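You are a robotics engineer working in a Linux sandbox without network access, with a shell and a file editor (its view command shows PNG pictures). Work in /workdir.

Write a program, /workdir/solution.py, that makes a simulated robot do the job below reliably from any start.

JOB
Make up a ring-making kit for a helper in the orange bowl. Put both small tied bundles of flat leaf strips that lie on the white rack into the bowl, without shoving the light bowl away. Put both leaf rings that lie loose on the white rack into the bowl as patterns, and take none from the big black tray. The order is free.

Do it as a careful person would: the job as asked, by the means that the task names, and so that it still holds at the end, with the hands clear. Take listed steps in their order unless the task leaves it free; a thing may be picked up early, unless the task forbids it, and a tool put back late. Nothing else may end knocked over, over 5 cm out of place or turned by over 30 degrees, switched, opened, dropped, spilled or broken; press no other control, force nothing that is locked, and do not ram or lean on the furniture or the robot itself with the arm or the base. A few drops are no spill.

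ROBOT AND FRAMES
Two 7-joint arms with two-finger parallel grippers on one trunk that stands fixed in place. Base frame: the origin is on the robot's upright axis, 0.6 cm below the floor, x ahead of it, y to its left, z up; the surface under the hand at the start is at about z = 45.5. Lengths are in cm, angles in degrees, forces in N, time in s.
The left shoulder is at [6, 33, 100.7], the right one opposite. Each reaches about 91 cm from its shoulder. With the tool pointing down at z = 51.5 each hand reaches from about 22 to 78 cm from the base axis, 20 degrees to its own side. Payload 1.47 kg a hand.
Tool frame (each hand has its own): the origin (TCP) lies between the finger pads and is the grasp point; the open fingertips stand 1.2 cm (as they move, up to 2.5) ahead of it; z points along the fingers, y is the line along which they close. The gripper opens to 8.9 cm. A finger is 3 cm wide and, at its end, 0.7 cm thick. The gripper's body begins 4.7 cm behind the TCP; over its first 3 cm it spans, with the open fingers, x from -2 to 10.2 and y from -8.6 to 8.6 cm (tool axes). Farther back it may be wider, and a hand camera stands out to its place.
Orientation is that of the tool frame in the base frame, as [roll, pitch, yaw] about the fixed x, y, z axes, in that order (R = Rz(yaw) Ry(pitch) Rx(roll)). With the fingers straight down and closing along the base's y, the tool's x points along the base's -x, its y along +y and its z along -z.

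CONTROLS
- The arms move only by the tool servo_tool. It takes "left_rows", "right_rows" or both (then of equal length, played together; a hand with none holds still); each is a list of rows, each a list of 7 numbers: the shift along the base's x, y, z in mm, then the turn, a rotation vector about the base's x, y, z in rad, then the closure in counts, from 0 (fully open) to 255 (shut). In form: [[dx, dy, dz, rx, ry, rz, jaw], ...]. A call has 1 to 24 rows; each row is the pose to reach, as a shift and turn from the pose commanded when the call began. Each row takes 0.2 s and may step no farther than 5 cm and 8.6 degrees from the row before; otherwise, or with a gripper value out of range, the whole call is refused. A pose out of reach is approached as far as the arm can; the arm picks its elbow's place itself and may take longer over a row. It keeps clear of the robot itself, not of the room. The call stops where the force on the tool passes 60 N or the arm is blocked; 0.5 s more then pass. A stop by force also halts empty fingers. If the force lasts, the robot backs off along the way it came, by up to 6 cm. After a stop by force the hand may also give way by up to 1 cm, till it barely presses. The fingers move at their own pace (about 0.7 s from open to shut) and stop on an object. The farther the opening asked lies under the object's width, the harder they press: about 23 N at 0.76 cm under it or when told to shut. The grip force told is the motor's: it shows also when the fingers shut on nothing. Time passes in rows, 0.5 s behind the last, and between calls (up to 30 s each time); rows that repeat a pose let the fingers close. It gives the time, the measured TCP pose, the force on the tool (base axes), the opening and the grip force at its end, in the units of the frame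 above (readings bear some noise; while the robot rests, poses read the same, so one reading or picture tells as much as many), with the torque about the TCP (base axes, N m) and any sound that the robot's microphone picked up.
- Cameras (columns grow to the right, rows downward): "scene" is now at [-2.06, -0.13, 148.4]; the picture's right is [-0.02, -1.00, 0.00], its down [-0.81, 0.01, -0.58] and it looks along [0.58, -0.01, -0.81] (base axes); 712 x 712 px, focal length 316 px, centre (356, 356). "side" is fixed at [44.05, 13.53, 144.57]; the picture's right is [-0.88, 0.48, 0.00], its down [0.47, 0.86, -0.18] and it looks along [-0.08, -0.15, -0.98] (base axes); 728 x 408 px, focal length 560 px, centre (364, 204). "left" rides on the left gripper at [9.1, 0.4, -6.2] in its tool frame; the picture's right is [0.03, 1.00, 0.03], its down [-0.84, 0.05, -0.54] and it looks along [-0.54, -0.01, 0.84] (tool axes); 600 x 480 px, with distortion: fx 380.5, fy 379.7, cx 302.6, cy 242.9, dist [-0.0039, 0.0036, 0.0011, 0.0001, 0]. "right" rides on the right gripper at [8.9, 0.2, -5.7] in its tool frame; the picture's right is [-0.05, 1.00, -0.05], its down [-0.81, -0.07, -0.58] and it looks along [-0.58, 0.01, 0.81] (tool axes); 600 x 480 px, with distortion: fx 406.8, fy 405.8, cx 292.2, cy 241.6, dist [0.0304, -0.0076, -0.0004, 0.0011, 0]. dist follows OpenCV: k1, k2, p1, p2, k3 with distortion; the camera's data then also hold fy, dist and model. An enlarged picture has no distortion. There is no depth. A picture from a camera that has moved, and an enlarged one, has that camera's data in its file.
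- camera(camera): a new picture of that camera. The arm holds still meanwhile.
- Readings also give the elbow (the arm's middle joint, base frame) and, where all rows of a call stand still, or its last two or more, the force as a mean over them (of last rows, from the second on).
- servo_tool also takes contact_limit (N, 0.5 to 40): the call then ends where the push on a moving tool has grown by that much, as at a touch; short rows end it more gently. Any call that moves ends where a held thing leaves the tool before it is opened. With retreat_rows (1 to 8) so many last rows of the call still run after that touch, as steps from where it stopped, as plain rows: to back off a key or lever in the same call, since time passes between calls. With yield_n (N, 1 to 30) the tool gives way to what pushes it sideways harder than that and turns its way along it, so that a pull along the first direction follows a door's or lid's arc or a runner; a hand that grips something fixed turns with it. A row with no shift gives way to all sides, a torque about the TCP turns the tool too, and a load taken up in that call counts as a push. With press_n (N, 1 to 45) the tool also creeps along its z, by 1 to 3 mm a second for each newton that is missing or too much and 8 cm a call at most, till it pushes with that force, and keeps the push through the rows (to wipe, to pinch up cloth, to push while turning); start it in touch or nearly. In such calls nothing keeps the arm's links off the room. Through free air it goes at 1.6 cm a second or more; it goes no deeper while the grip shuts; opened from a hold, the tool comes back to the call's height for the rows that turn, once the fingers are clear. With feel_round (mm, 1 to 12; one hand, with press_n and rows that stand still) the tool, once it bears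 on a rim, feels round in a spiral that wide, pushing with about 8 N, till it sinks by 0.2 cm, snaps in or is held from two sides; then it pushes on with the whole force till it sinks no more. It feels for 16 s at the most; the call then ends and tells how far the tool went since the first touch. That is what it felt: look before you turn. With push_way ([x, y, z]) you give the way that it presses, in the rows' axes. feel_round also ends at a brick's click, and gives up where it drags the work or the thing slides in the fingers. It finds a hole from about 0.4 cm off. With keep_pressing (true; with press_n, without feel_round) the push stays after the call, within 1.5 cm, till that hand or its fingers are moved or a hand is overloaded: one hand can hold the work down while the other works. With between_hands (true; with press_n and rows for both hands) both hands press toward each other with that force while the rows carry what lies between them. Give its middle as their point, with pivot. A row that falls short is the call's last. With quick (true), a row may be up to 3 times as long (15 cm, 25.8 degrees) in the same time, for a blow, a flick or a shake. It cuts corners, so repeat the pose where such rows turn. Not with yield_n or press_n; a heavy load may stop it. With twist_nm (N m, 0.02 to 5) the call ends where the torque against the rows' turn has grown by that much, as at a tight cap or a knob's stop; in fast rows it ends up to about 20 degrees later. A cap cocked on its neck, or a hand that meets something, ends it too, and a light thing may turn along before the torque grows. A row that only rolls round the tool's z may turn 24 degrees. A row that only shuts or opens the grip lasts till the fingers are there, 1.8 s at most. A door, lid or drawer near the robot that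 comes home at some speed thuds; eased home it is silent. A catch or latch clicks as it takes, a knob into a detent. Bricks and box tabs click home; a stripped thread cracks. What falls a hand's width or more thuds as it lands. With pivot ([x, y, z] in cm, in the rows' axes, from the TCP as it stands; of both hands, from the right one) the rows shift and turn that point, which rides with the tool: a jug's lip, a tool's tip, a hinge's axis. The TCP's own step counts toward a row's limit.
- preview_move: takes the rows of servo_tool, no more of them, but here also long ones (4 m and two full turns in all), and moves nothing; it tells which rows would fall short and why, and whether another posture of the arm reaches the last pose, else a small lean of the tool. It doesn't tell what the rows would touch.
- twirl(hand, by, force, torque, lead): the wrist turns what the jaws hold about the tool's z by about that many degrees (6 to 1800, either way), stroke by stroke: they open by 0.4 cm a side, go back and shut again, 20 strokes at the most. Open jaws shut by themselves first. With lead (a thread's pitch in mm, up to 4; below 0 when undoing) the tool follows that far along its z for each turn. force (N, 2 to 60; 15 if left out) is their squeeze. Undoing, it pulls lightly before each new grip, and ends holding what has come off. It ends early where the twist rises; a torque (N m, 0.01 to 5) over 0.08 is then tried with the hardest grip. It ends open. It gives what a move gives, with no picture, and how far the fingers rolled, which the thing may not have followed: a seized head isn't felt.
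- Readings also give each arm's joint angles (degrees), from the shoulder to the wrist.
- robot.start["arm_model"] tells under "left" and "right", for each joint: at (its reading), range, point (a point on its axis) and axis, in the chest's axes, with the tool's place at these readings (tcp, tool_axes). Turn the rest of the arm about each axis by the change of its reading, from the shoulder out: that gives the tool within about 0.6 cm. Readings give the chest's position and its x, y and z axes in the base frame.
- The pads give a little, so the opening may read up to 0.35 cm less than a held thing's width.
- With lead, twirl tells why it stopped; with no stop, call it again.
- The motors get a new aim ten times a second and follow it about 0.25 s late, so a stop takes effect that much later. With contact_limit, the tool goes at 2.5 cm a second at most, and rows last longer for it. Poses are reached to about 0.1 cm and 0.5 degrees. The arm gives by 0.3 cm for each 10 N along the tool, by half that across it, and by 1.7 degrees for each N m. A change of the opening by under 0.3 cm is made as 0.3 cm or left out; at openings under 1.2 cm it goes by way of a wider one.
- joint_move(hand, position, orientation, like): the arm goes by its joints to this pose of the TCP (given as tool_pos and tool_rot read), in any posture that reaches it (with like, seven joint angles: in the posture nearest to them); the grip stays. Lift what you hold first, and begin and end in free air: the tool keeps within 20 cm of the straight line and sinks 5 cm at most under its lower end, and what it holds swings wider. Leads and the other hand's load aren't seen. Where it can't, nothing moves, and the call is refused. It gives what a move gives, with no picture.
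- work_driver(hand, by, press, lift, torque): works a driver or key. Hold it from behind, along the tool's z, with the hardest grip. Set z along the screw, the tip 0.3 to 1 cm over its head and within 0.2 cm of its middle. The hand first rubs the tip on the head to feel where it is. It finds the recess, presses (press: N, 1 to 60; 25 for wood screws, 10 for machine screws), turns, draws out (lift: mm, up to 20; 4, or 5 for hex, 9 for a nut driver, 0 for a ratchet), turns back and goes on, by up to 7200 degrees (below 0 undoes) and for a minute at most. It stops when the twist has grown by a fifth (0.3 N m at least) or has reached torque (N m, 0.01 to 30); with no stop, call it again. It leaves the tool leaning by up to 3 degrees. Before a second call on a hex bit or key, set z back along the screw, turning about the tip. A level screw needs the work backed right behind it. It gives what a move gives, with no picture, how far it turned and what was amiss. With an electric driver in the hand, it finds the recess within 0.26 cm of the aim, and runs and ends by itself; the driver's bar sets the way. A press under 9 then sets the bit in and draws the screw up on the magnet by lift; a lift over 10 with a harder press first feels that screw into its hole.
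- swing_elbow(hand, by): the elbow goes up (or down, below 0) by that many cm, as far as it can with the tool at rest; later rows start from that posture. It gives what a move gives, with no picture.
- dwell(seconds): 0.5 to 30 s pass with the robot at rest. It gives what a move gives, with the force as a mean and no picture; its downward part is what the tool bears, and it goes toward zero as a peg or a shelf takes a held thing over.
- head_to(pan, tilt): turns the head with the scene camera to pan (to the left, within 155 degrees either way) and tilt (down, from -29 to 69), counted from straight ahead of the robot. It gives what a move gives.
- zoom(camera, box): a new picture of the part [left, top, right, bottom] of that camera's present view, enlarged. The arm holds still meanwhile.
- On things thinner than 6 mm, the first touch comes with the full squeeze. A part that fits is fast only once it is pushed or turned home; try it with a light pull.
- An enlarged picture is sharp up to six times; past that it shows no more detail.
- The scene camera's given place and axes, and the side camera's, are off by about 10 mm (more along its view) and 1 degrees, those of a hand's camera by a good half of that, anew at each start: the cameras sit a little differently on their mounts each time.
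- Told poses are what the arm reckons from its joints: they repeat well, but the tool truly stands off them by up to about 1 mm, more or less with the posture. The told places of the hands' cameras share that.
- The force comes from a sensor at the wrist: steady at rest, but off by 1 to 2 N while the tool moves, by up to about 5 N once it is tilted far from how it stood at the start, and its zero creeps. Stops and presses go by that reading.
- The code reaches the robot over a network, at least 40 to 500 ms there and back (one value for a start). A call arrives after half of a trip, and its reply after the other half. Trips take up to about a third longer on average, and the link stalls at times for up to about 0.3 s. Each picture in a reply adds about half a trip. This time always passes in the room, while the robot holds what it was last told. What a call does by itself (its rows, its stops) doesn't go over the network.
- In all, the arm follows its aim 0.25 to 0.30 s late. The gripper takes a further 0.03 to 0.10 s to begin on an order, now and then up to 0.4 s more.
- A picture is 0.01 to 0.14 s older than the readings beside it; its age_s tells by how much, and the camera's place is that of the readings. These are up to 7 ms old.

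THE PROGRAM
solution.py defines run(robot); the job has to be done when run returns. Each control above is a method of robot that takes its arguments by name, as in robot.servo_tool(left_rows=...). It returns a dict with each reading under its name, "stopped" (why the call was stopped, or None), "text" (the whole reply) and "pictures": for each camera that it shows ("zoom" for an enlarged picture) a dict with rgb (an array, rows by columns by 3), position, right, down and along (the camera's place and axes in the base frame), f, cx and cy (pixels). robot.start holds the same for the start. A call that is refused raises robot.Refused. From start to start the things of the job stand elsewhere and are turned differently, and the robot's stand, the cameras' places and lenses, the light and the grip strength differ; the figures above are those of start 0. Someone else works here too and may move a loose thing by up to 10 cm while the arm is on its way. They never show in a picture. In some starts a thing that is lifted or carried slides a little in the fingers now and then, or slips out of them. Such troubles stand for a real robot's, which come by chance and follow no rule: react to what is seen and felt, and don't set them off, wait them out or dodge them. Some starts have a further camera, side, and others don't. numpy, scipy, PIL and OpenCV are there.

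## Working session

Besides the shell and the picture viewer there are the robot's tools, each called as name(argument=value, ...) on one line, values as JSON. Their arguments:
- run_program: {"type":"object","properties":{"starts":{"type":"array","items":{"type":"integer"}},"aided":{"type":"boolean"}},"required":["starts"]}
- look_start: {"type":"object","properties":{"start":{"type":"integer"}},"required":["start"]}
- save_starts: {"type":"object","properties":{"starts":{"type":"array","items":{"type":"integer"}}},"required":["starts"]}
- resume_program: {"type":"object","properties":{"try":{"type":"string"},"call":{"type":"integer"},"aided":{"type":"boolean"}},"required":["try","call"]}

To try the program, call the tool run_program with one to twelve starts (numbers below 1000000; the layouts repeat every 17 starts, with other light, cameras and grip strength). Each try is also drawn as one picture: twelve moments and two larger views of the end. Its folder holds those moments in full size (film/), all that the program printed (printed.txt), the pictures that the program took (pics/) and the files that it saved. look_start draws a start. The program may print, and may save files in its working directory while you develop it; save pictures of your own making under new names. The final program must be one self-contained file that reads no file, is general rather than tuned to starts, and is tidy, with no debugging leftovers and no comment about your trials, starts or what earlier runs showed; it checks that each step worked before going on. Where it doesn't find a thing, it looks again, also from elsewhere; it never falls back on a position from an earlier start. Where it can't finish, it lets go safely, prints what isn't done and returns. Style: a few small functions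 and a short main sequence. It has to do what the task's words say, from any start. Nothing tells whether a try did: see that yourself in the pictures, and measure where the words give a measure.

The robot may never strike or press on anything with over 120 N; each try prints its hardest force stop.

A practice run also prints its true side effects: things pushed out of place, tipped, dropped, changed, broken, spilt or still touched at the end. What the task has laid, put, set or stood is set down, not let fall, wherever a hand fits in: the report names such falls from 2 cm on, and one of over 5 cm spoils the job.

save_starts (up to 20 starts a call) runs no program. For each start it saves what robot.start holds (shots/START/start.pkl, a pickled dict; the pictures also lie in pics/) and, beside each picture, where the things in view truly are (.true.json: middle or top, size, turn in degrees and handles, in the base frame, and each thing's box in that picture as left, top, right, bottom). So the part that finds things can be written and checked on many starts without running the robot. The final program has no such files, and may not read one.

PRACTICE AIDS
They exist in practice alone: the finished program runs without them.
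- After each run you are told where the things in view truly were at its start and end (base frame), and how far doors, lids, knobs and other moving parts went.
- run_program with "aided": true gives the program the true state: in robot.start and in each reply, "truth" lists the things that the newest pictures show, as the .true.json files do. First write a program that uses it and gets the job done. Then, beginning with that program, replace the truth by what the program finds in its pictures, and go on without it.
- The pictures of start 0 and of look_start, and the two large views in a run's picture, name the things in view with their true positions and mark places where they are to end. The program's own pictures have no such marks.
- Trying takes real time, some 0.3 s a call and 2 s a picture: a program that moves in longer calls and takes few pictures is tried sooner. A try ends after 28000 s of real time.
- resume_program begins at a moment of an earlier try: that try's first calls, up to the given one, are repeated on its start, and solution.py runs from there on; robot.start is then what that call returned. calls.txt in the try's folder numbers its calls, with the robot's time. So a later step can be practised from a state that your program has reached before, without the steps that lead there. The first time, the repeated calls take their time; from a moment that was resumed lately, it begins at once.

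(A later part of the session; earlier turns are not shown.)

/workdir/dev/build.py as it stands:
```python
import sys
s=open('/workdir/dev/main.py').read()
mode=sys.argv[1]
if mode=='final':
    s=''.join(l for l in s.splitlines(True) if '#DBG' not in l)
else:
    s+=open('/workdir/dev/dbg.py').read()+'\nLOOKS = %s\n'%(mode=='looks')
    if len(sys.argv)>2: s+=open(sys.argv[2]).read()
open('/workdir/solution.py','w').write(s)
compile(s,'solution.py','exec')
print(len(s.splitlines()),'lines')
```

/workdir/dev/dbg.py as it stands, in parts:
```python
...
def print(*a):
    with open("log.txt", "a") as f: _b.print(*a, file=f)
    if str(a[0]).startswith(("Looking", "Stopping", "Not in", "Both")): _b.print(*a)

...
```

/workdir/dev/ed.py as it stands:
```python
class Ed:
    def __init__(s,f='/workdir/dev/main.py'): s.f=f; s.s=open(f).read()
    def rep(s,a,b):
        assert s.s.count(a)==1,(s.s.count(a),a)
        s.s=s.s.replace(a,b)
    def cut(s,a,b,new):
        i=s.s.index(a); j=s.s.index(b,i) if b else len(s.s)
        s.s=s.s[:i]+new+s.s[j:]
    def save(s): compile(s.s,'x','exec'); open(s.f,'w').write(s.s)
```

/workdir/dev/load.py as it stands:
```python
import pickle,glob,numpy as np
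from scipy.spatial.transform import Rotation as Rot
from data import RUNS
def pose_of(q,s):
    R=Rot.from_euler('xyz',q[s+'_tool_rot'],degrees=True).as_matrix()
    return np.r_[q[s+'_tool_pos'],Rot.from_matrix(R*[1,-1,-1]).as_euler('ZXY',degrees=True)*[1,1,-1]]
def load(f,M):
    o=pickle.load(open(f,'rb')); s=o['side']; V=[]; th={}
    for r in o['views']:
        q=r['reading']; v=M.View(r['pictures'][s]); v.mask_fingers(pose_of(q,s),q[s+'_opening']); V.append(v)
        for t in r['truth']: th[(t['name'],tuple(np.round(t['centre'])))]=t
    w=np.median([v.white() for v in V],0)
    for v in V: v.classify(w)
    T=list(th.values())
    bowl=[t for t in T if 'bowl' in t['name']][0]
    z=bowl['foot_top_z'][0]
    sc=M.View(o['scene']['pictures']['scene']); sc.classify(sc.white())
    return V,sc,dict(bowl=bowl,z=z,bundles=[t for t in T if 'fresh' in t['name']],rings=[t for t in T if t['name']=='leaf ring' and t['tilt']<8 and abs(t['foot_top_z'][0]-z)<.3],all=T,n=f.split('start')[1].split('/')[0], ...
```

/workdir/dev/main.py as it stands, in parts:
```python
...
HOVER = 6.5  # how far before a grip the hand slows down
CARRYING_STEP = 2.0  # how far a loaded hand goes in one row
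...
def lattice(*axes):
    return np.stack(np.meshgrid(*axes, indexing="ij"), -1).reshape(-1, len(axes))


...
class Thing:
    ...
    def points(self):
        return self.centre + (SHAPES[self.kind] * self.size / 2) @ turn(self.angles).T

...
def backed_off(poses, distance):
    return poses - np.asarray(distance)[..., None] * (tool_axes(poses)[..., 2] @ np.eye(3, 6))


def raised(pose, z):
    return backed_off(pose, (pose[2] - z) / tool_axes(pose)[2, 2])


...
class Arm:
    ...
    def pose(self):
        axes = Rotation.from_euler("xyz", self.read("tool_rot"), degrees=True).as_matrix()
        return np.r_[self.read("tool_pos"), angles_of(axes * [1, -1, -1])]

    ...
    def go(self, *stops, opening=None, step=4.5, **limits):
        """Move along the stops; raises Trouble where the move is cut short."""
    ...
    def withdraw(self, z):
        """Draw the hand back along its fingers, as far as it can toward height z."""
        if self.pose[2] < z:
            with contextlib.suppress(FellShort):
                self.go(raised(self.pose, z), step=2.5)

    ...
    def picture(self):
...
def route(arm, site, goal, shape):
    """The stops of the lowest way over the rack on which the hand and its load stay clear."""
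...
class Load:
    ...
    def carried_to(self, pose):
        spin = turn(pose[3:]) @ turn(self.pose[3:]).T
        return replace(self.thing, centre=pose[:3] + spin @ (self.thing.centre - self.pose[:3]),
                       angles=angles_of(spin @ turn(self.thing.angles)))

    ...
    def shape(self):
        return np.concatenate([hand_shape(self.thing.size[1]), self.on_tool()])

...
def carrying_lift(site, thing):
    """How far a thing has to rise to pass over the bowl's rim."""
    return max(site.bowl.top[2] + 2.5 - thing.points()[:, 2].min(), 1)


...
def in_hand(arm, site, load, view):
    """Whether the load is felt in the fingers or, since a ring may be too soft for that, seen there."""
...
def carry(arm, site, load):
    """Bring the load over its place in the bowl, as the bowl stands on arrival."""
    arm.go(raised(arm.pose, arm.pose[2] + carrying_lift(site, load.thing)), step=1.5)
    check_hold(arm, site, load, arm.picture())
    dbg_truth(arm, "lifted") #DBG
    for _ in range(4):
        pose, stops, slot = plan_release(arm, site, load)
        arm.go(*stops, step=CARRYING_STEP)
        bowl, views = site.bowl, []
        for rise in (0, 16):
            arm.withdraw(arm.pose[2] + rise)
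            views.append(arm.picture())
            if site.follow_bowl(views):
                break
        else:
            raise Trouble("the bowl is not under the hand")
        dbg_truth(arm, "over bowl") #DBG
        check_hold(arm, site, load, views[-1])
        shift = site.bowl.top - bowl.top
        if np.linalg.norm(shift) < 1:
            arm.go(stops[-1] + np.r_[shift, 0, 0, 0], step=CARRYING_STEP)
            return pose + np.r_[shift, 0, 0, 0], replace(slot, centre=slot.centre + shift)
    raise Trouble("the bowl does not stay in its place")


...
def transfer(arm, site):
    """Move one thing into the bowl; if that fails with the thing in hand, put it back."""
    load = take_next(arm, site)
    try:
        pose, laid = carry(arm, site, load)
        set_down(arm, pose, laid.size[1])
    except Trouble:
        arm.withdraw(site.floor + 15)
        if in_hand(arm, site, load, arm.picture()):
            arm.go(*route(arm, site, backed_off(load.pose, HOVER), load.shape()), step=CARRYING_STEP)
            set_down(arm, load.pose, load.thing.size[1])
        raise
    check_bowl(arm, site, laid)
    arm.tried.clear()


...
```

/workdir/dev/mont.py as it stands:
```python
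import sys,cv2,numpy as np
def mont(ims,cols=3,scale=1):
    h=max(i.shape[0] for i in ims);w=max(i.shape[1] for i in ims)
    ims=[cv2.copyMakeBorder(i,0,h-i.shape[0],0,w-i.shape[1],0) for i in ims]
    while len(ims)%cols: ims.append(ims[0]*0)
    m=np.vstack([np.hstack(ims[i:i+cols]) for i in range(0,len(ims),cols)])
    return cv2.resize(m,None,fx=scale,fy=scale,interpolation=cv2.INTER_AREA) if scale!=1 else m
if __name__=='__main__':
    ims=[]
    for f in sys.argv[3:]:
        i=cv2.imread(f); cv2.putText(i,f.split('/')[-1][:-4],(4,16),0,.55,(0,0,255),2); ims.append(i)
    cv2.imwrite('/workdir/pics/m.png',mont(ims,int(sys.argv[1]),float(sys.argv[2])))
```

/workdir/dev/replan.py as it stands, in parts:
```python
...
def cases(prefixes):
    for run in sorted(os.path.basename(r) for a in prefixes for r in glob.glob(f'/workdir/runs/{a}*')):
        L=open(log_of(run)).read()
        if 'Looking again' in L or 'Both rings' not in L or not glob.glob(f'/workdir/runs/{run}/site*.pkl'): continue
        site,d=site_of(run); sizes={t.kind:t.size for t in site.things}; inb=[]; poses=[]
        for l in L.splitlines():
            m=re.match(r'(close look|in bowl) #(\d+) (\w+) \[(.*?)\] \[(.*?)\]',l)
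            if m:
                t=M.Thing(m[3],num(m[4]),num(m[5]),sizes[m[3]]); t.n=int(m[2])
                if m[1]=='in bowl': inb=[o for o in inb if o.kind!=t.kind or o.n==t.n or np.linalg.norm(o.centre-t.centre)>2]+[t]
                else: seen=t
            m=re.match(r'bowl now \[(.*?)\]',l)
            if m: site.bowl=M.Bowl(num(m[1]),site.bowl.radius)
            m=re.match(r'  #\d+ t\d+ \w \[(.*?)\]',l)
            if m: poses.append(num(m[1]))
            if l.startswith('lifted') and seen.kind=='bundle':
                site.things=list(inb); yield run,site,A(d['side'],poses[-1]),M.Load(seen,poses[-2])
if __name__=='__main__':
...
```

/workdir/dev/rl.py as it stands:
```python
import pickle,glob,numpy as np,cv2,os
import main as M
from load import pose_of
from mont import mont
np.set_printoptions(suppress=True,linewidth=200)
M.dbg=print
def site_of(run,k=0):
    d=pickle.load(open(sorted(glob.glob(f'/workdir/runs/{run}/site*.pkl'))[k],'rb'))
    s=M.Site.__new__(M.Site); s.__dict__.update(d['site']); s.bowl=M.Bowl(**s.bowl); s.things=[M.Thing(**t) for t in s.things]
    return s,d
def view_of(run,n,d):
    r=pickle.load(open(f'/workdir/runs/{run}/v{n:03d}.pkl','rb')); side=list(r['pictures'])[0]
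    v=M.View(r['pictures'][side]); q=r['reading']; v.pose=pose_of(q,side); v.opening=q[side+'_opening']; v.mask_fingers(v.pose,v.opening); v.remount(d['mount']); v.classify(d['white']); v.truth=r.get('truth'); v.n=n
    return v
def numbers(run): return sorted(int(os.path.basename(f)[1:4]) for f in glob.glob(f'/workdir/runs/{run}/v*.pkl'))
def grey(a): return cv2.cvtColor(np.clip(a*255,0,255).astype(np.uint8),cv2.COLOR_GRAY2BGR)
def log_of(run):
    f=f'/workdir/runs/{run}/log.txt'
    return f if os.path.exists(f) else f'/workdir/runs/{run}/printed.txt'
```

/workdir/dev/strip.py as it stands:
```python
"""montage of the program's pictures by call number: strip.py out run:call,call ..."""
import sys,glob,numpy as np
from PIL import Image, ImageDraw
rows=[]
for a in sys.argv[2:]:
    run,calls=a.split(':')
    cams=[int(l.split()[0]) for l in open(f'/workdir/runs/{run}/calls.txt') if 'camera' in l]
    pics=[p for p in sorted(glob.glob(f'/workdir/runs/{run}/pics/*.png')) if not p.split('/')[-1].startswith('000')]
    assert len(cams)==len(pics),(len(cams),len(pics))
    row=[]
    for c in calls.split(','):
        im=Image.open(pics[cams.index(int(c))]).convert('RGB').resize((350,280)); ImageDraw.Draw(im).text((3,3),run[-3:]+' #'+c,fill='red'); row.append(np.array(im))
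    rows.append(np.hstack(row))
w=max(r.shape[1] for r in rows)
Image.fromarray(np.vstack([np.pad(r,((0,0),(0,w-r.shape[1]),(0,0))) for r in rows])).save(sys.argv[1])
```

```bash
cd /workdir/dev; python3 - <<'E'
from ed import Ed
e=Ed()
e.rep('''    """How far a thing has to rise to pass over the bowl's rim."""
    return max(site.bowl.top[2] + 2.5 - thing.points()[:, 2].min(), 1)
''','''    """How far a thing has to rise to pass over the bowl's rim and what stands out of it."""
    top = max([site.bowl.top[2], *(other.points()[:, 2].max() for other in site.things)])
    return max(top + 2.5 - thing.points()[:, 2].min(), 1)


def carrying_pose(site, load, pose):
    return raised(pose, pose[2] + carrying_lift(site, load.carried_to(pose)))
''')
e.rep('''    arm.go(raised(arm.pose, arm.pose[2] + carrying_lift(site, load.thing)), step=1.5)
''','''    arm.go(carrying_pose(site, load, arm.pose), step=1.5)
''')
e.rep('''        arm.withdraw(site.floor + 15)
        if in_hand(arm, site, load, arm.picture()):
            arm.go(*route(arm, site, backed_off(load.pose, HOVER), load.shape()), step=CARRYING_STEP)
''','''        arm.withdraw(carrying_pose(site, load, arm.pose)[2] + 2)
        if in_hand(arm, site, load, arm.picture()):
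            arm.go(*route(arm, site, raised(load.pose, arm.pose[2]), load.shape()), step=CARRYING_STEP)
''')
e.save()
E
python3 replan.py 060 037 022 023 | grep " 1 \["
python3 - <<'E'
from ed import Ed
e=Ed()
e.rep('''    for turned, side, gap in lattice(np.arange(-180, 180, 5), (-1, 1), np.arange(1, 3, 0.2)):
''','''    for turned, side, gap, rise in lattice(np.arange(-180, 180, 5), (-1, 1), np.arange(1, 3, 0.2), (0.565, 0.35)):
''')
e.rep("np.arctan(0.565 * (site","np.arctan(rise * (site")
e.save()
E
python3 replan.py 060 037 022 023 > /tmp/b.txt;  grep " 1 \[" /tmp/b.txt; paste <(grep " 0 \[" /tmp/a.txt | cut -d' ' -f3- | sed 's/gap.*//') <(grep " 0 \[" /tmp/b.txt | cut -d' ' -f3- | sed 's/gap.*//')
```

```text
022_start18 1 [-1.1  3.   1. ] [169.   0.  14.] gap on the way 3.5 1.1s
023_start19 1 [-1.3  3.5  0.4] [169.   0.  14.] gap on the way 4.2 1.1s
023_start26 1 [-3.1 -0.9  0.1] [137.   0.  14.] gap on the way 6.6 1.2s
023_start34 1 [-3.3  0.1 -0. ] [ 57.   0. -14.] gap on the way 1.1 1.1s
023_start38 1 [-1.5  2.7  0.3] [178.   0.  14.] gap on the way 3.8 1.1s
023_start40 1 [-0.5  3.1 -0.1] [337.   0. -14.] gap on the way 2.3 1.1s
037_start106 1 [-1.   3.   0.1] [168.   0.  14.] gap on the way 3.7 1.1s
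037_start108 1 [-1.5  2.7  0.1] [357.   0. -14.] gap on the way 1.9 1.1s
037_start19 1 [-0.8  3.2  0.2] [164.   0.  14.] gap on the way 4.5 1.2s
037_start26 1 [-2.7  1.8  0.6] [87.  0. 14.] gap on the way 1.2 1.1s
037_start42 1 [ 1.1 -3.1  0.2] [ 51.   0. -14.] gap on the way 5.2 1.1s
037_start43 1 [-2.8 -2.1  0.7] [-203.    0.   14.] gap on the way 6.7 1.1s
060_start117 1 [-1.4  2.9  1.5] [174.   0.  14.] gap on the way 1.5 1.1s
060_start120 1 [1.5 2.9 1. ] [184.   0. -14.] gap on the way 0.9 1.0s
022_start18 1 [-1.3  3.   0.5] [169.   0.   9.] gap on the way 2.9 2.2s
023_start19 1 [-1.2  3.5  0.3] [164.   0.   9.] gap on the way 3.9 2.2s
023_start26 1 [-3.1 -0.9  0.1] [137.   0.  14.] gap on the way 6.6 2.1s
023_start34 1 [-3.3  0.1 -0. ] [ 57.   0. -14.] gap on the way 1.1 2.1s
023_start38 1 [-1.5  2.9  0.3] [173.   0.   9.] gap on the way 3.1 2.2s
023_start40 1 [-1.5  2.9  0.3] [172.   0.   9.] gap on the way 3.1 2.2s
037_start106 1 [-1.4  3.2  0.3] [168.   0.   9.] gap on the way 3.1 2.2s
037_start108 1 [-2.   2.6  0.3] [182.   0.   9.] gap on the way 2.6 2.2s
037_start19 1 [-0.8  3.2  0.2] [164.   0.  14.] gap on the way 4.5 2.3s
037_start26 1 [-0.4  3.6  0.5] [42.  0.  9.] gap on the way 0.9 2.4s
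037_start42 1 [ 1.1 -3.1  0.2] [ 51.   0. -14.] gap on the way 5.2 2.3s
037_start43 1 [-3.  -1.6  0.3] [-208.    0.    9.] gap on the way 5.2 2.3s
060_start117 1 [2.8 2.7 0.3] [169.   0.  -9.] gap on the way 0.5 2.2s
060_start120 1 [1.2 3.1 0.6] [194.   0.  -9.] gap on the way 0.8 2.1s
[-2.3 -2.2  0.2] [344.   0. -14.] 	[-2.3 -2.2  0.2] [344.   0. -14.] 
[-1.8 -2.8 -0.2] [359.   0. -14.] 	[-1.8 -2.8 -0.2] [359.   0. -14.] 
[ 1.5  2.9 -0.3] [122.   0.  14.] 	[ 1.5  2.9 -0.3] [122.   0.  14.] 
[ 1.5 -3.  -0.1] [ 57.   0. -14.] 	[ 1.5 -3.  -0.1] [ 57.   0. -14.] 
[-2.1 -2.3 -0.2] [168.   0.  14.] 	[-2.1 -2.3 -0.2] [168.   0.  14.] 
[-2.3 -2.  -0.2] [342.   0. -14.] 	[-2.3 -2.  -0.2] [342.   0. -14.] 
[-2.1 -2.3 -0.2] [168.   0.  14.] 	[-2.1 -2.3 -0.2] [168.   0.  14.] 
[-1.2 -2.8 -0.2] [368.   0. -14.] 	[-1.2 -2.8 -0.2] [368.   0. -14.] 
[-2.  -2.6 -0.1] [354.   0. -14.] 	[-2.  -2.6 -0.1] [354.   0. -14.] 
[ 2.5 -2.1 -0.3] [442.   0. -14.] 	[ 2.5 -2.1 -0.3] [442.   0. -14.] 
[-3.   0.7 -0.3] [ 46.   0. -14.] 	[-3.   0.7 -0.3] [ 46.   0. -14.] 
[ 0.1  3.2 -0.3] [-33.   0. -14.] 	[ 0.1  3.2 -0.3] [-33.   0. -14.] 
[-1.2 -3.  -0.1] [369.   0. -14.] 	[-1.2 -3.  -0.1] [369.   0. -14.] 
[ 2.5 -2.7 -0.2] [254.   0.  14.] 	[-2.2 -2.5  0.4] [354.   0.  -9.] 
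```

```bash
cd /workdir/dev; python3 - <<'E'
from ed import Ed
e=Ed()
e.rep('''    for turned, side, gap, rise in lattice(np.arange(-180, 180, 5), (-1, 1), np.arange(1, 3, 0.2), (0.565, 0.35)):
''','''    for turned, side, gap, flatter in lattice(np.arange(-180, 180, 5), (-1, 1), np.arange(1, 3, 0.2), (0, 0.4)):
''')
e.rep("        slope, heading = np.arctan(rise * (site.bowl.top[2] - site.floor) / (foot + rim)), toward + turned\n",
"        rise = 0.565 * (1 - flatter) * (site.bowl.top[2] - site.floor)\n        slope, heading = np.arctan(rise / (foot + rim)), toward + turned\n")
e.rep('''        for angles in (slot.angles, slot.angles * [1, 1, -1] + [180, 0, 0]):
            yield replace(slot, angles=angles), gap + abs(turned) / 90 + np.linalg.norm(slot.centre - bundle.centre) / 20
''','''        cost = gap + flatter + abs(turned) / 90 + np.linalg.norm(slot.centre - bundle.centre) / 20
        for angles in (slot.angles, slot.angles * [1, 1, -1] + [180, 0, 0]):
            yield replace(slot, angles=angles), cost
''')
e.save()
E
sed -i "s/A(d\['side'\],poses\[-1\])/A(d['side'],M.carrying_pose(site,M.Load(seen,poses[-2]),poses[-2]))/" replan.py
python3 replan.py 060 037 022 023 > /tmp/b.txt;  grep " 1 \[" /tmp/b.txt; grep " 0 \[" /tmp/b.txt | tail -2; grep -n "def transfer" -A16 main.py
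```

```text
022_start18 1 [-1.3  3.   0.5] [169.   0.   9.] gap on the way 4.3 2.3s
023_start19 1 [-1.3  3.5  0.4] [169.   0.  14.] gap on the way 5.9 2.3s
023_start26 1 [-3.1 -0.9  0.1] [137.   0.  14.] gap on the way 6.8 2.4s
023_start34 1 [-3.3  0.1 -0. ] [ 57.   0. -14.] gap on the way 2.6 2.3s
023_start38 1 [-1.5  2.9  0.3] [173.   0.   9.] gap on the way 4.2 2.3s
023_start40 1 [-1.5  2.9  0.3] [172.   0.   8.] gap on the way 4.4 2.3s
037_start106 1 [-1.   3.   0.1] [168.   0.  14.] gap on the way 4.9 2.2s
037_start108 1 [-2.   2.6  0.4] [182.   0.   8.] gap on the way 3.7 2.3s
037_start19 1 [-0.8  3.2  0.2] [164.   0.  14.] gap on the way 6.2 2.3s
037_start26 1 [-0.4  3.6  0.5] [42.  0.  9.] gap on the way 2.3 2.1s
037_start42 1 [ 1.1 -3.1  0.2] [ 51.   0. -14.] gap on the way 5.5 2.3s
037_start43 1 [-3.  -1.6  0.4] [-208.    0.    9.] gap on the way 5.2 2.3s
060_start117 1 [2.6 2.9 0.3] [174.   0.  -9.] gap on the way 2.2 2.3s
060_start120 1 [-2.3  2.4  1.1] [189.   0.   8.] gap on the way 2.2 2.2s
060_start117 0 [-1.2 -3.  -0.1] [369.   0. -14.] gap on the way 9.0 1.9s
060_start120 0 [ 2.5 -2.7 -0.2] [254.   0.  14.] gap on the way 9.0 1.8s
1114:def transfer(arm, site):
1115-    """Move one thing into the bowl; if that fails with the thing in hand, put it back."""
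1116-    load = take_next(arm, site)
1117-    try:
1118-        pose, laid = carry(arm, site, load)
1119-        set_down(arm, pose, laid.size[1])
1120-    except Trouble:
1121-        arm.withdraw(carrying_pose(site, load, arm.pose)[2] + 2)
1122-        if in_hand(arm, site, load, arm.picture()):
1123-            arm.go(*route(arm, site, raised(load.pose, arm.pose[2]), load.shape()), step=CARRYING_STEP)
1124-            set_down(arm, load.pose, load.thing.size[1])
1125-        raise
1126-    check_bowl(arm, site, laid)
1127-    arm.tried.clear()
1128-
1129-
1130-def outlooks(bowl, heading, attempt):
```

```bash
cd /workdir/dev; python3 - <<'E'
from ed import Ed
e=Ed()
e.rep("raised(load.pose, arm.pose[2]), load.shape())","carrying_pose(site, load, load.pose), load.shape())")
e.save()
E
cd ..; python3 dev/build.py looks
```

```text
1257 lines
```

run_program(starts=[120,117,128,26,18], aided=true)

```text
start 120: the program ran to its end; ended at 257 s after 172 calls; force stops 0; side effects: none; picture: runs/061_start120/film.png
truly, at the start (base frame, cm): fresh strip bundle middle [34.7, -7.4, 45.5], turned -10.0 degrees; orange bowl middle [34.5, 14.7, 47.3], turned -70.0 degrees; fresh strip bundle middle [40.8, 0.2, 45.5], turned 7.0 degrees; leaf ring middle [50.6, -7.2, 46.1], turned -87.0 degrees; leaf ring middle [64.6, -7.3, 46.1], turned -89.0 degrees; leaf strip middle [64.1, 26.9, 55.8], turned -83.0 degrees; leaf strip middle [60.9, 20.0, 55.7], turned -119.0 degrees; leaf strip middle [64.2, 20.1, 56.0], turned -68.0 degrees; leaf strip middle [64.3, 30.3, 56.1], turned -110.0 degrees; leaf ring middle [66.1, -28.0, 53.0], turned 85.0 degrees; leaf strip middle [64.0, 28.5, 55.6], turned -66.0 degrees; leaf strip middle [69.9,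 28.4, 57.3], turned -119.0 degrees; leaf strip middle [70.7, 23.3, 57.1], turned -118.0 degrees; leaf strip middle [67.5, 21.9, 55.8], turned -101.0 degrees; leaf ring middle [53.6, -34.3, 52.6], turned -5.0 degrees; leaf strip middle [60.5, 32.7, 55.3], turned -85.0 degrees
truly, at the end (base frame, cm): fresh strip bundle middle [31.8, 16.0, 50.5], turned 39.0 degrees; orange bowl middle [34.5, 14.7, 47.3], turned -70.0 degrees; fresh strip bundle middle [34.8, 11.4, 49.6], turned -125.0 degrees; leaf ring middle [31.8, 13.6, 46.7], turned -93.0 degrees; leaf ring middle [33.6, 17.2, 46.7], turned -39.0 degrees; leaf strip middle [60.9, 20.0, 55.7], turned -119.0 degrees; leaf strip middle [57.5, 22.2, 53.0], turned -87.0 degrees; leaf strip middle [64.2, 20.1, 56.0], turned -68.0 degrees; leaf strip middle [66.5, 18.9, 55.2], turned -168.0 degrees; leaf strip middle [69.5, 15.3, 56.3], turned -138.0 degrees; leaf strip middle [68.7, 18.2, 56.0], turned -127.0 degrees; leaf strip middle [64.1, 26.9, 55.8], turned -83.0 degrees; leaf strip middle [67.5, 21.9, 55.8], turned -101.0 degrees; leaf strip middle [53.0, 5.4, 44.5], turned 3.0 degrees; big strip bundle middle [59.2, 23.8, 48.7], turned -85.0 degrees; leaf strip middle [58.1, 30.9, 53.0], turned -80.0 degrees
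Both rings and both bundles are in the bowl.

start 117: the program ran to its end; ended at 285 s after 177 calls; force stops 0; side effects: orange bowl was pushed out of place; picture: runs/061_start117/film.png
truly, at the start (base frame, cm): fresh strip bundle middle [36.8, -14.4, 46.1], turned -16.0 degrees; orange bowl middle [40.3, 7.0, 47.9], turned -80.0 degrees; fresh strip bundle middle [37.0, -6.4, 46.1], turned 1.0 degrees; leaf ring middle [53.0, -15.5, 46.6], turned -93.0 degrees; leaf ring middle [67.3, -18.3, 46.6], turned -96.0 degrees; leaf ring middle [39.9, -35.2, 53.6], turned -1.0 degrees; leaf ring middle [45.2, -42.4, 52.6], turned 163.0 degrees; leaf ring middle [37.4, -42.2, 54.5], turned -167.0 degrees; leaf ring middle [45.6, -30.4, 52.2], turned 166.0 degrees; leaf ring middle [53.0, -43.4, 53.0], turned -13.0 degrees; leaf ring middle [49.0, -33.5, 50.4], turned 35.0 degrees; leaf ring middle [52.3, -39.2, 50.7], turned 115.0 degrees; leaf ring middle [43.3, -32.9, 50.1], turned 16.0 degrees; leaf ring middle [40.5, -30.3, 51.2], turned 59.0 degrees; leaf ring middle [41.6, -38.7, 50.2], turned 3.0 degrees; leaf ring middle [53.7, -34.7, 50.5], turned -163.0 degrees
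truly, at the end (base frame, cm): fresh strip bundle middle [46.3, 13.7, 50.6], turned 176.0 degrees; orange bowl middle [44.2, 11.3, 47.9], turned -81.0 degrees; fresh strip bundle middle [41.7, 9.3, 50.4], turned -14.0 degrees; leaf ring middle [46.8, 12.1, 47.2], turned 76.0 degrees; leaf ring middle [39.8, 10.3, 47.8], turned 25.0 degrees; leaf strip middle [66.8, 8.0, 56.4], turned -127.0 degrees; leaf strip middle [63.6, 10.8, 53.7], turned -95.0 degrees; leaf strip middle [70.2, 7.7, 56.8], turned -75.0 degrees; leaf strip middle [72.3, 6.2, 56.0], turned -175.0 degrees; leaf strip middle [71.1, 14.9, 56.6], turned -90.0 degrees; leaf strip middle [73.8, 9.1, 56.6], turned -109.0 degrees; leaf strip middle [71.1, 16.4, 56.4], turned -74.0 degrees; leaf strip middle [74.4, 5.2, 56.8], turned -135.0 degrees; leaf strip middle [74.0, 6.7, 56.2], turned -81.0 degrees; leaf strip middle [65.4, 19.6, 53.6], turned -87.0 degrees; leaf strip middle [74.8, 2.0, 57.1], turned -145.0 degrees
Both rings and both bundles are in the bowl.

start 128: the program ran to its end; ended at 425 s after 236 calls; force stops 0; side effects: none; picture: runs/061_start128/film.png
truly, at the start (base frame, cm): fresh strip bundle middle [42.0, -6.5, 45.0], turned 7.0 degrees; orange bowl middle [38.0, 16.3, 46.8], turned -77.0 degrees; fresh strip bundle middle [36.4, 3.1, 45.0], turned 175.0 degrees; leaf ring middle [55.7, -4.2, 45.4], turned -81.0 degrees; leaf ring middle [67.7, -4.9, 45.4], turned -89.0 degrees; leaf strip middle [64.0, 20.3, 55.2], turned -119.0 degrees; leaf strip middle [60.4, 22.5, 52.5], turned -87.0 degrees; leaf strip middle [67.2, 20.2, 55.5], turned -68.0 degrees; leaf ring middle [43.4, -24.7, 52.2], turned 6.0 degrees; leaf ring middle [48.3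, -19.3, 50.8], turned 174.0 degrees; leaf strip middle [67.1, 27.6, 55.4], turned -83.0 degrees; leaf strip middle [69.3, 19.1, 54.8], turned -168.0 degrees; leaf strip middle [66.9, 29.1, 55.2], turned -66.0 degrees; leaf strip middle [70.5, 22.2, 55.4], turned -102.0 degrees; leaf strip middle [67.2, 30.9, 55.7], turned -110.0 degrees; leaf strip middle [71.5, 18.4, 55.6], turned -128.0 degrees
truly, at the end (base frame, cm): fresh strip bundle middle [37.7, 19.1, 49.7], turned 159.0 degrees; orange bowl middle [38.0, 16.1, 46.8], turned -79.0 degrees; fresh strip bundle middle [35.5, 14.8, 49.3], turned 154.0 degrees; leaf ring middle [38.7, 18.8, 46.4], turned -62.0 degrees; leaf ring middle [35.1, 15.9, 46.0], turned -8.0 degrees; leaf strip middle [64.0, 20.3, 55.2], turned -119.0 degrees; leaf strip middle [60.4, 22.5, 52.5], turned -87.0 degrees; leaf strip middle [67.2, 20.2, 55.5], turned -68.0 degrees; leaf strip middle [69.3, 19.1, 54.8], turned -168.0 degrees; leaf strip middle [71.5, 18.4, 55.6], turned -128.0 degrees; leaf strip middle [72.4, 15.5, 55.9], turned -138.0 degrees; leaf strip middle [70.9, 19.8, 55.0], turned -73.0 degrees; leaf strip middle [57.4, 7.7, 44.4], turned 9.0 degrees; leaf strip middle [55.4, 5.8, 44.1], turned 12.0 degrees; leaf strip middle [70.5, 22.2, 55.4], turned -102.0 degrees; leaf strip middle [67.1, 27.6, 55.4], turned -83.0 degrees
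Looking again: stopped in row 3 (right hand): the force on the tool changed by as much as was asked; the commanded pose now lies on the row's line, as far along as the tool got
Both rings and both bundles are in the bowl.

start 26: the program ran to its end; ended at 353 s after 223 calls; force stops 0; side effects: none; picture: runs/061_start26/film.png
truly, at the start (base frame, cm): fresh strip bundle middle [42.0, -6.5, 45.0], turned 7.0 degrees; orange bowl middle [38.0, 16.3, 46.8], turned -77.0 degrees; fresh strip bundle middle [36.4, 3.1, 45.0], turned 175.0 degrees; leaf ring middle [55.7, -4.2, 45.4], turned -81.0 degrees; leaf ring middle [67.7, -4.9, 45.4], turned -89.0 degrees; leaf strip middle [64.0, 20.3, 55.2], turned -119.0 degrees; leaf strip middle [67.2, 20.2, 55.5], turned -68.0 degrees; leaf strip middle [67.1, 27.6, 55.4], turned -83.0 degrees; leaf strip middle [66.9, 29.1, 55.2], turned -66.0 degrees; leaf strip middle [70.5, 22.2, 55.4], turned -102.0 degrees; leaf strip middle [67.2, 30.9, 55.7], turned -110.0 degrees; leaf strip middle [69.3, 19.1, 54.8], turned -168.0 degrees; leaf strip middle [73.4, 23.4, 56.7], turned -118.0 degrees; leaf strip middle [72.6, 28.2, 56.8], turned -119.0 degrees; leaf strip middle [71.5, 18.4, 55.6], turned -128.0 degrees; leaf strip middle [70.9, 19.8, 55.0], turned -73.0 degrees
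truly, at the end (base frame, cm): fresh strip bundle middle [35.1, 15.5, 49.6], turned -44.0 degrees; orange bowl middle [38.1, 16.3, 46.8], turned -75.0 degrees; fresh strip bundle middle [39.1, 19.1, 49.3], turned 125.0 degrees; leaf ring middle [35.3, 15.3, 46.0], turned -77.0 degrees; leaf ring middle [37.1, 19.1, 46.0], turned -38.0 degrees; leaf strip middle [64.0, 20.3, 55.2], turned -119.0 degrees; leaf strip middle [60.4, 22.5, 52.5], turned -87.0 degrees; leaf strip middle [67.2, 20.2, 55.5], turned -68.0 degrees; leaf strip middle [69.3, 19.1, 54.8], turned -168.0 degrees; leaf strip middle [71.5, 18.4, 55.6], turned -128.0 degrees; leaf strip middle [72.4, 15.5, 55.9], turned -138.0 degrees; leaf strip middle [57.4, 7.7, 44.4], turned 9.0 degrees; leaf strip middle [70.9, 19.8, 55.0], turned -73.0 degrees; leaf strip middle [55.4, 5.8, 44.1], turned 12.0 degrees; leaf strip middle [67.1, 27.6, 55.4], turned -83.0 degrees; leaf strip middle [70.5, 22.2, 55.4], turned -102.0 degrees
Looking again: the bundle or the bowl is no longer where it was
Both rings and both bundles are in the bowl.

start 18: the program ran to its end; ended at 252 s after 173 calls; force stops 0; side effects: none; picture: runs/061_start18/film.png
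truly, at the start (base frame, cm): fresh strip bundle middle [34.7, -7.4, 45.5], turned -10.0 degrees; orange bowl middle [34.5, 14.7, 47.3], turned -70.0 degrees; fresh strip bundle middle [40.8, 0.2, 45.5], turned 7.0 degrees; leaf ring middle [50.4, -7.3, 46.1], turned -87.0 degrees; leaf ring middle [64.6, -7.3, 46.1], turned -89.0 degrees; leaf ring middle [44.5, -22.3, 51.7], turned 174.0 degrees; leaf ring middle [39.3, -27.8, 53.1], turned 6.0 degrees; leaf strip middle [64.2, 20.1, 56.0], turned -68.0 degrees; leaf strip middle [70.7, 23.3, 57.1], turned -118.0 degrees; leaf strip middle [60.9, 20.0, 55.7], turned -119.0 degrees; leaf strip middle [67.5, 21.9, 55.8], turned -101.0 degrees; leaf ring middle [48.3, -25.0, 49.9], turned 43.0 degrees; leaf strip middle [68.7, 18.2, 56.0], turned -127.0 degrees; leaf strip middle [69.9, 28.4, 57.3], turned -119.0 degrees; leaf strip middle [64.1, 26.9, 55.8], turned -83.0 degrees; leaf ring middle [39.3, -22.8, 50.7], turned 66.0 degrees
truly, at the end (base frame, cm): fresh strip bundle middle [33.6, 17.1, 50.5], turned -8.0 degrees; orange bowl middle [34.5, 14.5, 47.3], turned -70.0 degrees; fresh strip bundle middle [32.4, 12.5, 49.7], turned -3.0 degrees; leaf ring middle [36.2, 16.2, 46.8], turned -112.0 degrees; leaf ring middle [30.5, 13.7, 47.2], turned 66.0 degrees; leaf strip middle [60.9, 20.0, 55.7], turned -119.0 degrees; leaf strip middle [57.5, 22.2, 53.0], turned -87.0 degrees; leaf strip middle [64.2, 20.1, 56.0], turned -68.0 degrees; leaf strip middle [66.5, 18.9, 55.2], turned -168.0 degrees; leaf strip middle [69.5, 15.3, 56.3], turned -138.0 degrees; leaf strip middle [68.7, 18.2, 56.0], turned -127.0 degrees; leaf strip middle [64.1, 26.9, 55.8], turned -83.0 degrees; leaf strip middle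 [67.5, 21.9, 55.8], turned -101.0 degrees; leaf strip middle [53.0, 5.4, 44.5], turned 3.0 degrees; big strip bundle middle [59.2, 23.8, 48.7], turned -85.0 degrees; leaf strip middle [58.1, 30.9, 53.0], turned -80.0 degrees
Both rings and both bundles are in the bowl.
```

```bash
cd /workdir/dev; cat > bowltrack.py <<'E'
from rl import *; import sys
for run in sorted(os.path.basename(r) for a in sys.argv[1:] for r in glob.glob(f'/workdir/runs/{a}*')):
    last=None; out=[]
    for n in numbers(run):
        t=pickle.load(open(f'/workdir/runs/{run}/v{n:03d}.pkl','rb')).get('truth') or []
        b=[u for u in t if u['name']=='orange bowl']
        if b:
            c=np.array(b[0]['centre'])
            if last is not None and np.linalg.norm(c-last[1])>0.45: out.append('#%d-%d %s'%(last[0],n,(c-last[1]).round(1)))
            last=(n,c)
    if out: print(run,*out)
E
python3 bowltrack.py 01 02 03 04 06; python3 falls.py 061; sed -n '/^SITE/,$p' ../runs/061_start117/log.txt | cut -c1-230 | sed -n 22,92p
```

```text
014_start25 #113-116 [-8.  12.6  0. ] #116-119 [-10.6   0.2 -38.4] #119-121 [ 5.9  2.1 -1.4]
016_start19 #271-274 [ 0.4 -0.3  0. ]
022_start19 #40-46 [ 3.9 -3.   0. ]
025_start106 #121-125 [-0.2 -1.   0.4] #125-131 [ 0.4 -0.1 -0.4]
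037_start106 #125-129 [-0.3 -0.2  0.4] #129-135 [ 0.4  0.  -0.4]
060_start120 #156-160 [-0.1  2.9  0. ]
061_start117 #59-63 [3.9 4.3 0.1]
061_start26 #129-133 [-0.1  0.4  0.6] #133-139 [ 0.2 -0.4 -0.6]
start117 r 0.4 (bowl tilt 0, 5.8 cm, -2 deg) | r 0.8 | n 0.9 (bowl tilt 0, 0.2 cm, 0 deg) | n 1.4 (bowl tilt 0, 0.2 cm, 1 deg)
start120 r 0.7 | r 0.8 | n 0.7 | n 1.1
start128 r 0.8 | r 0.8 | n 1.0 (bowl tilt 0, 0.2 cm, -2 deg) | n 0.6
start18 r 0.7 (bowl tilt 0, 0.1 cm, 1 deg) | r 0.9 | n 1.2 (bowl tilt 0, 0.1 cm, -1 deg) | n 1.4
start26 r 0.7 | r 0.7 | n 0.5 (bowl tilt 8, 0.1 cm, 2 deg) | n 1.1
  #51 t89 r [ 67.1 -18.5  48.3  44.   -3.3   5.6] err 0.01 [ 22  84 -10  68  25  23 -45] F [-0.1, 0.0, 0.4] open 3.72 1.6 
  #52 t91 r [ 66.1 -18.7  57.2  44.   -3.3   5.6] err 0.10 [ 24  67 -11  86  25  22 -46] F [0.0, -0.2, 0.0] open 3.72 1.8 
   in hand 0.95
lifted #54 tcp [ 66.07 -18.68  57.12] | ring [66.3, -18.6, 55.4] yaw -97.0 tilt 4 z [53.6, 57.3]
plan [ 39.6  10.1  49.8 164.   -3.3   5.6] cost 0.62 strain 0.0 twist 112.0
preview every row is in reach
release [-0.64  3.18 -3.41] [106.   0.   0.] toward 149.0 clear [1.29]
  #56 t99 r [ 39.9   8.2  57.4 158.5  -3.3   5.6] err 0.02 [  37   58   11  105  -11   17 -106] F [0.2, 0.1, 0.2] open 3.72 1.8 
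  #57 t100 r [ 39.6  10.1  57.4 164.   -3.3   5.6] err 0.06 [  37   60   12  101  -12   20 -109] F [0.2, 0.0, 0.0] open 3.72 1.3 
bowl now [40.22  7.02 51.03]
over bowl #59 tcp [39.63 10.03 57.45] | bowl [40.3, 7.0, 47.9] yaw -80.0 tilt 0 z [44.8, 51.1] | ring [39.4, 10.2, 55.8] yaw 23.0 tilt 4 z [53.9, 57.6]
   in hand 0.95
  #60 t103 r [ 39.6  10.1  57.4 164.   -3.3   5.6] err 0.05 [  37   60   12  101  -12   20 -109] F [0.5, 0.0, 0.0] open 3.72 1.6 
  #61 t106 r [ 39.6  10.1  49.8 164.   -3.3   5.6] err 0.05 [  40   73   10   91  -12   17 -110] F [0.3, 0.2, -0.1] open 3.72 1.9 
lowered #63 tcp [39.66 10.07 49.83] | bowl [44.2, 11.3, 48.0] yaw -82.0 tilt 0 z [44.7, 51.2] | ring [39.6, 10.2, 48.1] yaw 23.0 tilt 13 z [45.9, 50.4]
  #64 t109 r [ 39.7  10.1  49.8 164.   -2.9   5.5] err 0.00 [  40   73   10   91  -12   17 -110] F [0.3, -0.1, 0.0] open 4.72 0.0 
  #65 t111 r [ 40.    9.8  53.8 164.   -2.9   5.5] err 0.04 [  38   66   11   97  -12   19 -110] F [0.3, -0.1, 0.2] open 4.72 0.0 
  #66 t113 r [ 40.6   9.2  61.8 164.   -2.9   5.5] err 0.09 [  35   53   14  105  -12   24 -110] F [-0.1, -0.3, 0.0] open 4.72 0.1 
  #67 t114 r [ 39.5   5.6  75.4 157.4  -3.3  11.5] err 0.06 [  22   30   24  118    0   35 -114] F [0.6, 0.0, 0.3] open 8.88 0.1 
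  #70 t118 r [ 50.6   2.7  73.  142.7   6.4  35.2] err 0.03 [  11   57   24   79   10   67 -118] F [0.7, -0.3, 0.1] open 8.88 0.0 
bowl now [44.03 11.27 51.03]
in bowl #72 ring [39.92 10.46 47.62] [93.  0.  0.] score 0.86 err [-0.08  0.16 -0.08] yaw 18.0 tilt 17
plan [ 52.9 -15.5  48.   33.8   0.    0. ] cost 0.0 strain 0.0 twist 13.0
preview every row is in reach
grip clearance [2.11 2.66 3.2  4.3 ] opening 5.31 shift 0.0
  #74 t128 r [ 52.9 -15.5  61.   33.8   0.    0. ] err 0.07 [ 38  50 -15 114  34  20 -38] F [0.5, 0.2, 0.1] open 5.28 0.0 
bowl now None
close look #76 ring [ 52.86 -15.55  46.44] [-6.  0.  0.] score 0.92 err [-0.14 -0.05 -0.16] yaw -93.0 tilt 3
  #77 t132 r [ 52.9 -15.5  54.5  33.8   0.    0. ] err 0.10 [ 34  61 -10 107  36  15 -39] F [0.3, 0.0, 0.1] open 5.28 0.0 
bowl now None
close look #79 ring [ 52.85 -15.57  46.44] [-6.  0.  0.] score 0.93 err [-0.15 -0.07 -0.16] yaw -93.0 tilt 3
  #80 t136 r [ 52.9 -15.6  51.3  33.8   0.    0. ] err 0.05 [ 33  66  -8 103  35  14 -39] F [0.4, 0.0, 0.2] open 5.28 0.0 
bowl now None
close look #82 ring [ 52.81 -15.58  46.44] [-8.  0.  0.] score 0.93 err [-0.19 -0.08 -0.16] yaw -93.0 tilt 3
  #83 t140 r [ 52.8 -15.6  48.   33.8   0.    0. ] err 0.04 [ 32  72  -7  98  35  13 -39] F [0.5, 0.0, 0.3] open 5.28 0.0 
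  #84 t141 r [ 52.8 -15.6  48.   33.6   0.2  -0.2] err 0.01 [ 32  72  -7  98  35  13 -39] F [0.5, 0.0, 0.3] open 4.4 0.0 
  #85 t142 r [ 52.8 -15.6  48.   33.6   0.2  -0.2] err 0.01 [ 32  72  -7  98  35  13 -39] F [0.5, 0.0, 0.3] open 4.0 0.2 
  #86 t144 r [ 52.8 -15.6  48.   33.6   0.2  -0.2] err 0.03 [ 32  72  -7  98  35  13 -39] F [0.3, 0.2, 1.1] open 3.64 2.9 
  #87 t145 r [ 52.8 -15.6  56.9  33.6   0.2  -0.2] err 0.07 [ 36  57 -12 110  36  18 -39] F [0.2, 0.2, 0.2] open 3.64 2.4 
   in hand 1.0
lifted #89 tcp [ 52.9  -15.62  56.81] | ring [53.1, -15.5, 55.4] yaw -93.0 tilt 4 z [53.5, 57.3]
plan [  46.5   13.5   49.5 -161.4    0.2   -0.2] cost 4.85 strain 0.39 twist 150.0
preview every row is in reach
release [ 2.45  2.15 -3.39] [157.   0.   0.] toward 149.0 clear [0.89]
  #91 t154 r [ 46.3   8.3  57.1 179.6   0.2  -0.2] err 0.05 [  39   63    7   92  -15   26 -124] F [0.0, -0.1, 0.3] open 3.64 2.3 
  #92 t155 r [ 46.5  13.5  57.1 198.6   0.2  -0.2] err 0.04 [  39   69   12   79  -21   34 -138] F [0.1, 0.3, 0.2] open 3.64 2.9 
bowl now [44.03 11.27 51.03]
over bowl #94 tcp [46.53 13.42 57.15] | bowl [44.2, 11.3, 47.9] yaw -82.0 tilt 0 z [44.8, 51.1] | ring [46.4, 13.4, 55.7] yaw 72.0 tilt 4 z [53.8, 57.6]
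   in hand 0.89
  #95 t158 r [ 46.5  13.5  57.1 198.6   0.2  -0.2] err 0.05 [  39   69   12   79  -21   34 -138] F [0.1, 0.2, 0.2] open 3.64 2.5 
  #96 t161 r [ 46.5  13.5  49.5 198.6   0.2  -0.2] err 0.05 [  41   83   11   66  -21   32 -139] F [0.4, 0.0, 0.2] open 3.64 2.6 
lowered #98 tcp [46.51 13.47 49.49] | bowl [44.2, 11.3, 47.9] yaw -82.0 tilt 0 z [44.8, 51.1] | ring [46.3, 13.4, 48.0] yaw 72.0 tilt 4 z [46.1, 49.9]
  #99 t164 r [ 46.5  13.5  49.5 198.7   0.1  -0.2] err 0.00 [  41   83   11   66  -21   32 -139] F [0.3, 0.0, 0.2] open 4.8 0.0 
  #100 t166 r [ 46.5  13.5  53.5 198.7   0.1  -0.2] err 0.10 [  40   76   12   74  -22   33 -138] F [0.1, 0.1, 0.5] open 4.8 0.1 
  #101 t168 r [ 46.4  13.5  61.5 198.7   0.1  -0.2] err 0.07 [  39   62   12   84  -20   36 -138] F [0.2, 0.1, 0.4] open 4.8 0.0 
  #102 t170 r [ 43.3   9.8  75.4 156.4  -3.5  11.6] err 0.02 [  28   38   19  104    1   41 -114] F [0.4, -0.3, 0.3] open 8.88 0.1 
  #105 t174 r [ 53.7   6.2  73.1 133.2   8.2  34. ] err 0.06 [  17   62   19   68   16   69 -110] F [0.5, -0.2, 0.2] open 8.88 0.1 
bowl now [44.05 11.28 51.03]
in bowl #107 ring [45.57 13.5  47.64] [176.   0.   0.] score 0.88 err [-0.23  0.1   0.44] yaw 71.0 tilt 0
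in bowl #107 ring [39.98 10.46 47.62] [91.  0.  0.] score 0.83 err [-0.02  0.16 -0.08] yaw 18.0 tilt 17
plan [ 36.8  -6.4  47.6 180.9   0.    0. ] cost 0.21 strain 0.14 twist 140.0
preview every row is in reach
grip clearance [2.44 2.64 3.14 5.14] opening 4.82 shift 0.0
  #109 t180 r [ 36.8  -6.4  60.6 180.9   0.    0. ] err 0.11 [  36   42    2  134  -20    4 -124] F [0.3, -0.1, 0.3] open 4.89 0.0 
bowl now None
close look #111 bundle [36.63 -6.43 46.03] [1. 0. 0.] score 0.89 err [-0.37 -0.03 -0.07] yaw 1.0 tilt 0
  #112 t185 r [ 36.6  -6.4  54.1 180.9   0.    0. ] err 0.06 [  38   55   -1  127  -21   -2 -122] F [0.2, -0.1, 0.2] open 4.89 0.1 
bowl now None
close look #114 bundle [36.6  -6.43 46.03] [1. 0. 0.] score 0.89 err [-0.4  -0.03 -0.07] yaw 1.0 tilt 0
  #115 t188 r [ 36.6  -6.4  50.9 180.9   0.    0. ] err 0.06 [  39   61   -2  123  -21   -5 -122] F [0.3, 0.0, 0.3] open 4.89 0.0 
bowl now None
```

```bash
cd /workdir; python3 - <<'E'
from PIL import Image
im=Image.open('runs/049_start117/film.png'); im.crop((700,600,1220,1000)).save('/tmp/a.png')
E
ls runs/061_start117/film runs/049_start117/film | tr '\n' ' '; sed -n 55,66p runs/061_start117/calls.txt; python3 dev/strip.py /tmp/s.png 061_start117:54,59,63 049_start117:$(grep camera runs/049_start117/calls.txt | awk '$1>50{print $1}' | head -3 | paste -sd,); python3 - <<'E'
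from PIL import Image
a=Image.open('/tmp/a.png'); s=Image.open('/tmp/s.png'); o=Image.new('RGB',(1050,960)); o.paste(s,(0,0)); o.paste(a,(0,560)); o.save('/tmp/s.png')
E
```

```text
runs/049_start117/film: 00_0s.png 01_14s.png 02_33s.png 03_50s.png 04_80s.png 05_100s.png 06_119s.png 07_143s.png 08_171s.png 09_204s.png 10_240s.png 11_268s.png  runs/061_start117/film: 00_0s.png 01_15s.png 02_33s.png 03_50s.png 04_78s.png 05_99s.png 06_128s.png 07_154s.png 08_181s.png 09_217s.png 10_256s.png 11_285s.png 55 93.7 s preview_move
56 99.2 s servo_tool
57 100.2 s servo_tool
58 101.7 s dwell
59 101.8 s camera
60 102.8 s servo_tool
61 106.5 s servo_tool
62 107.9 s dwell
63 108.1 s camera
64 109.4 s servo_tool
65 111.1 s servo_tool
66 112.6 s servo_tool
```

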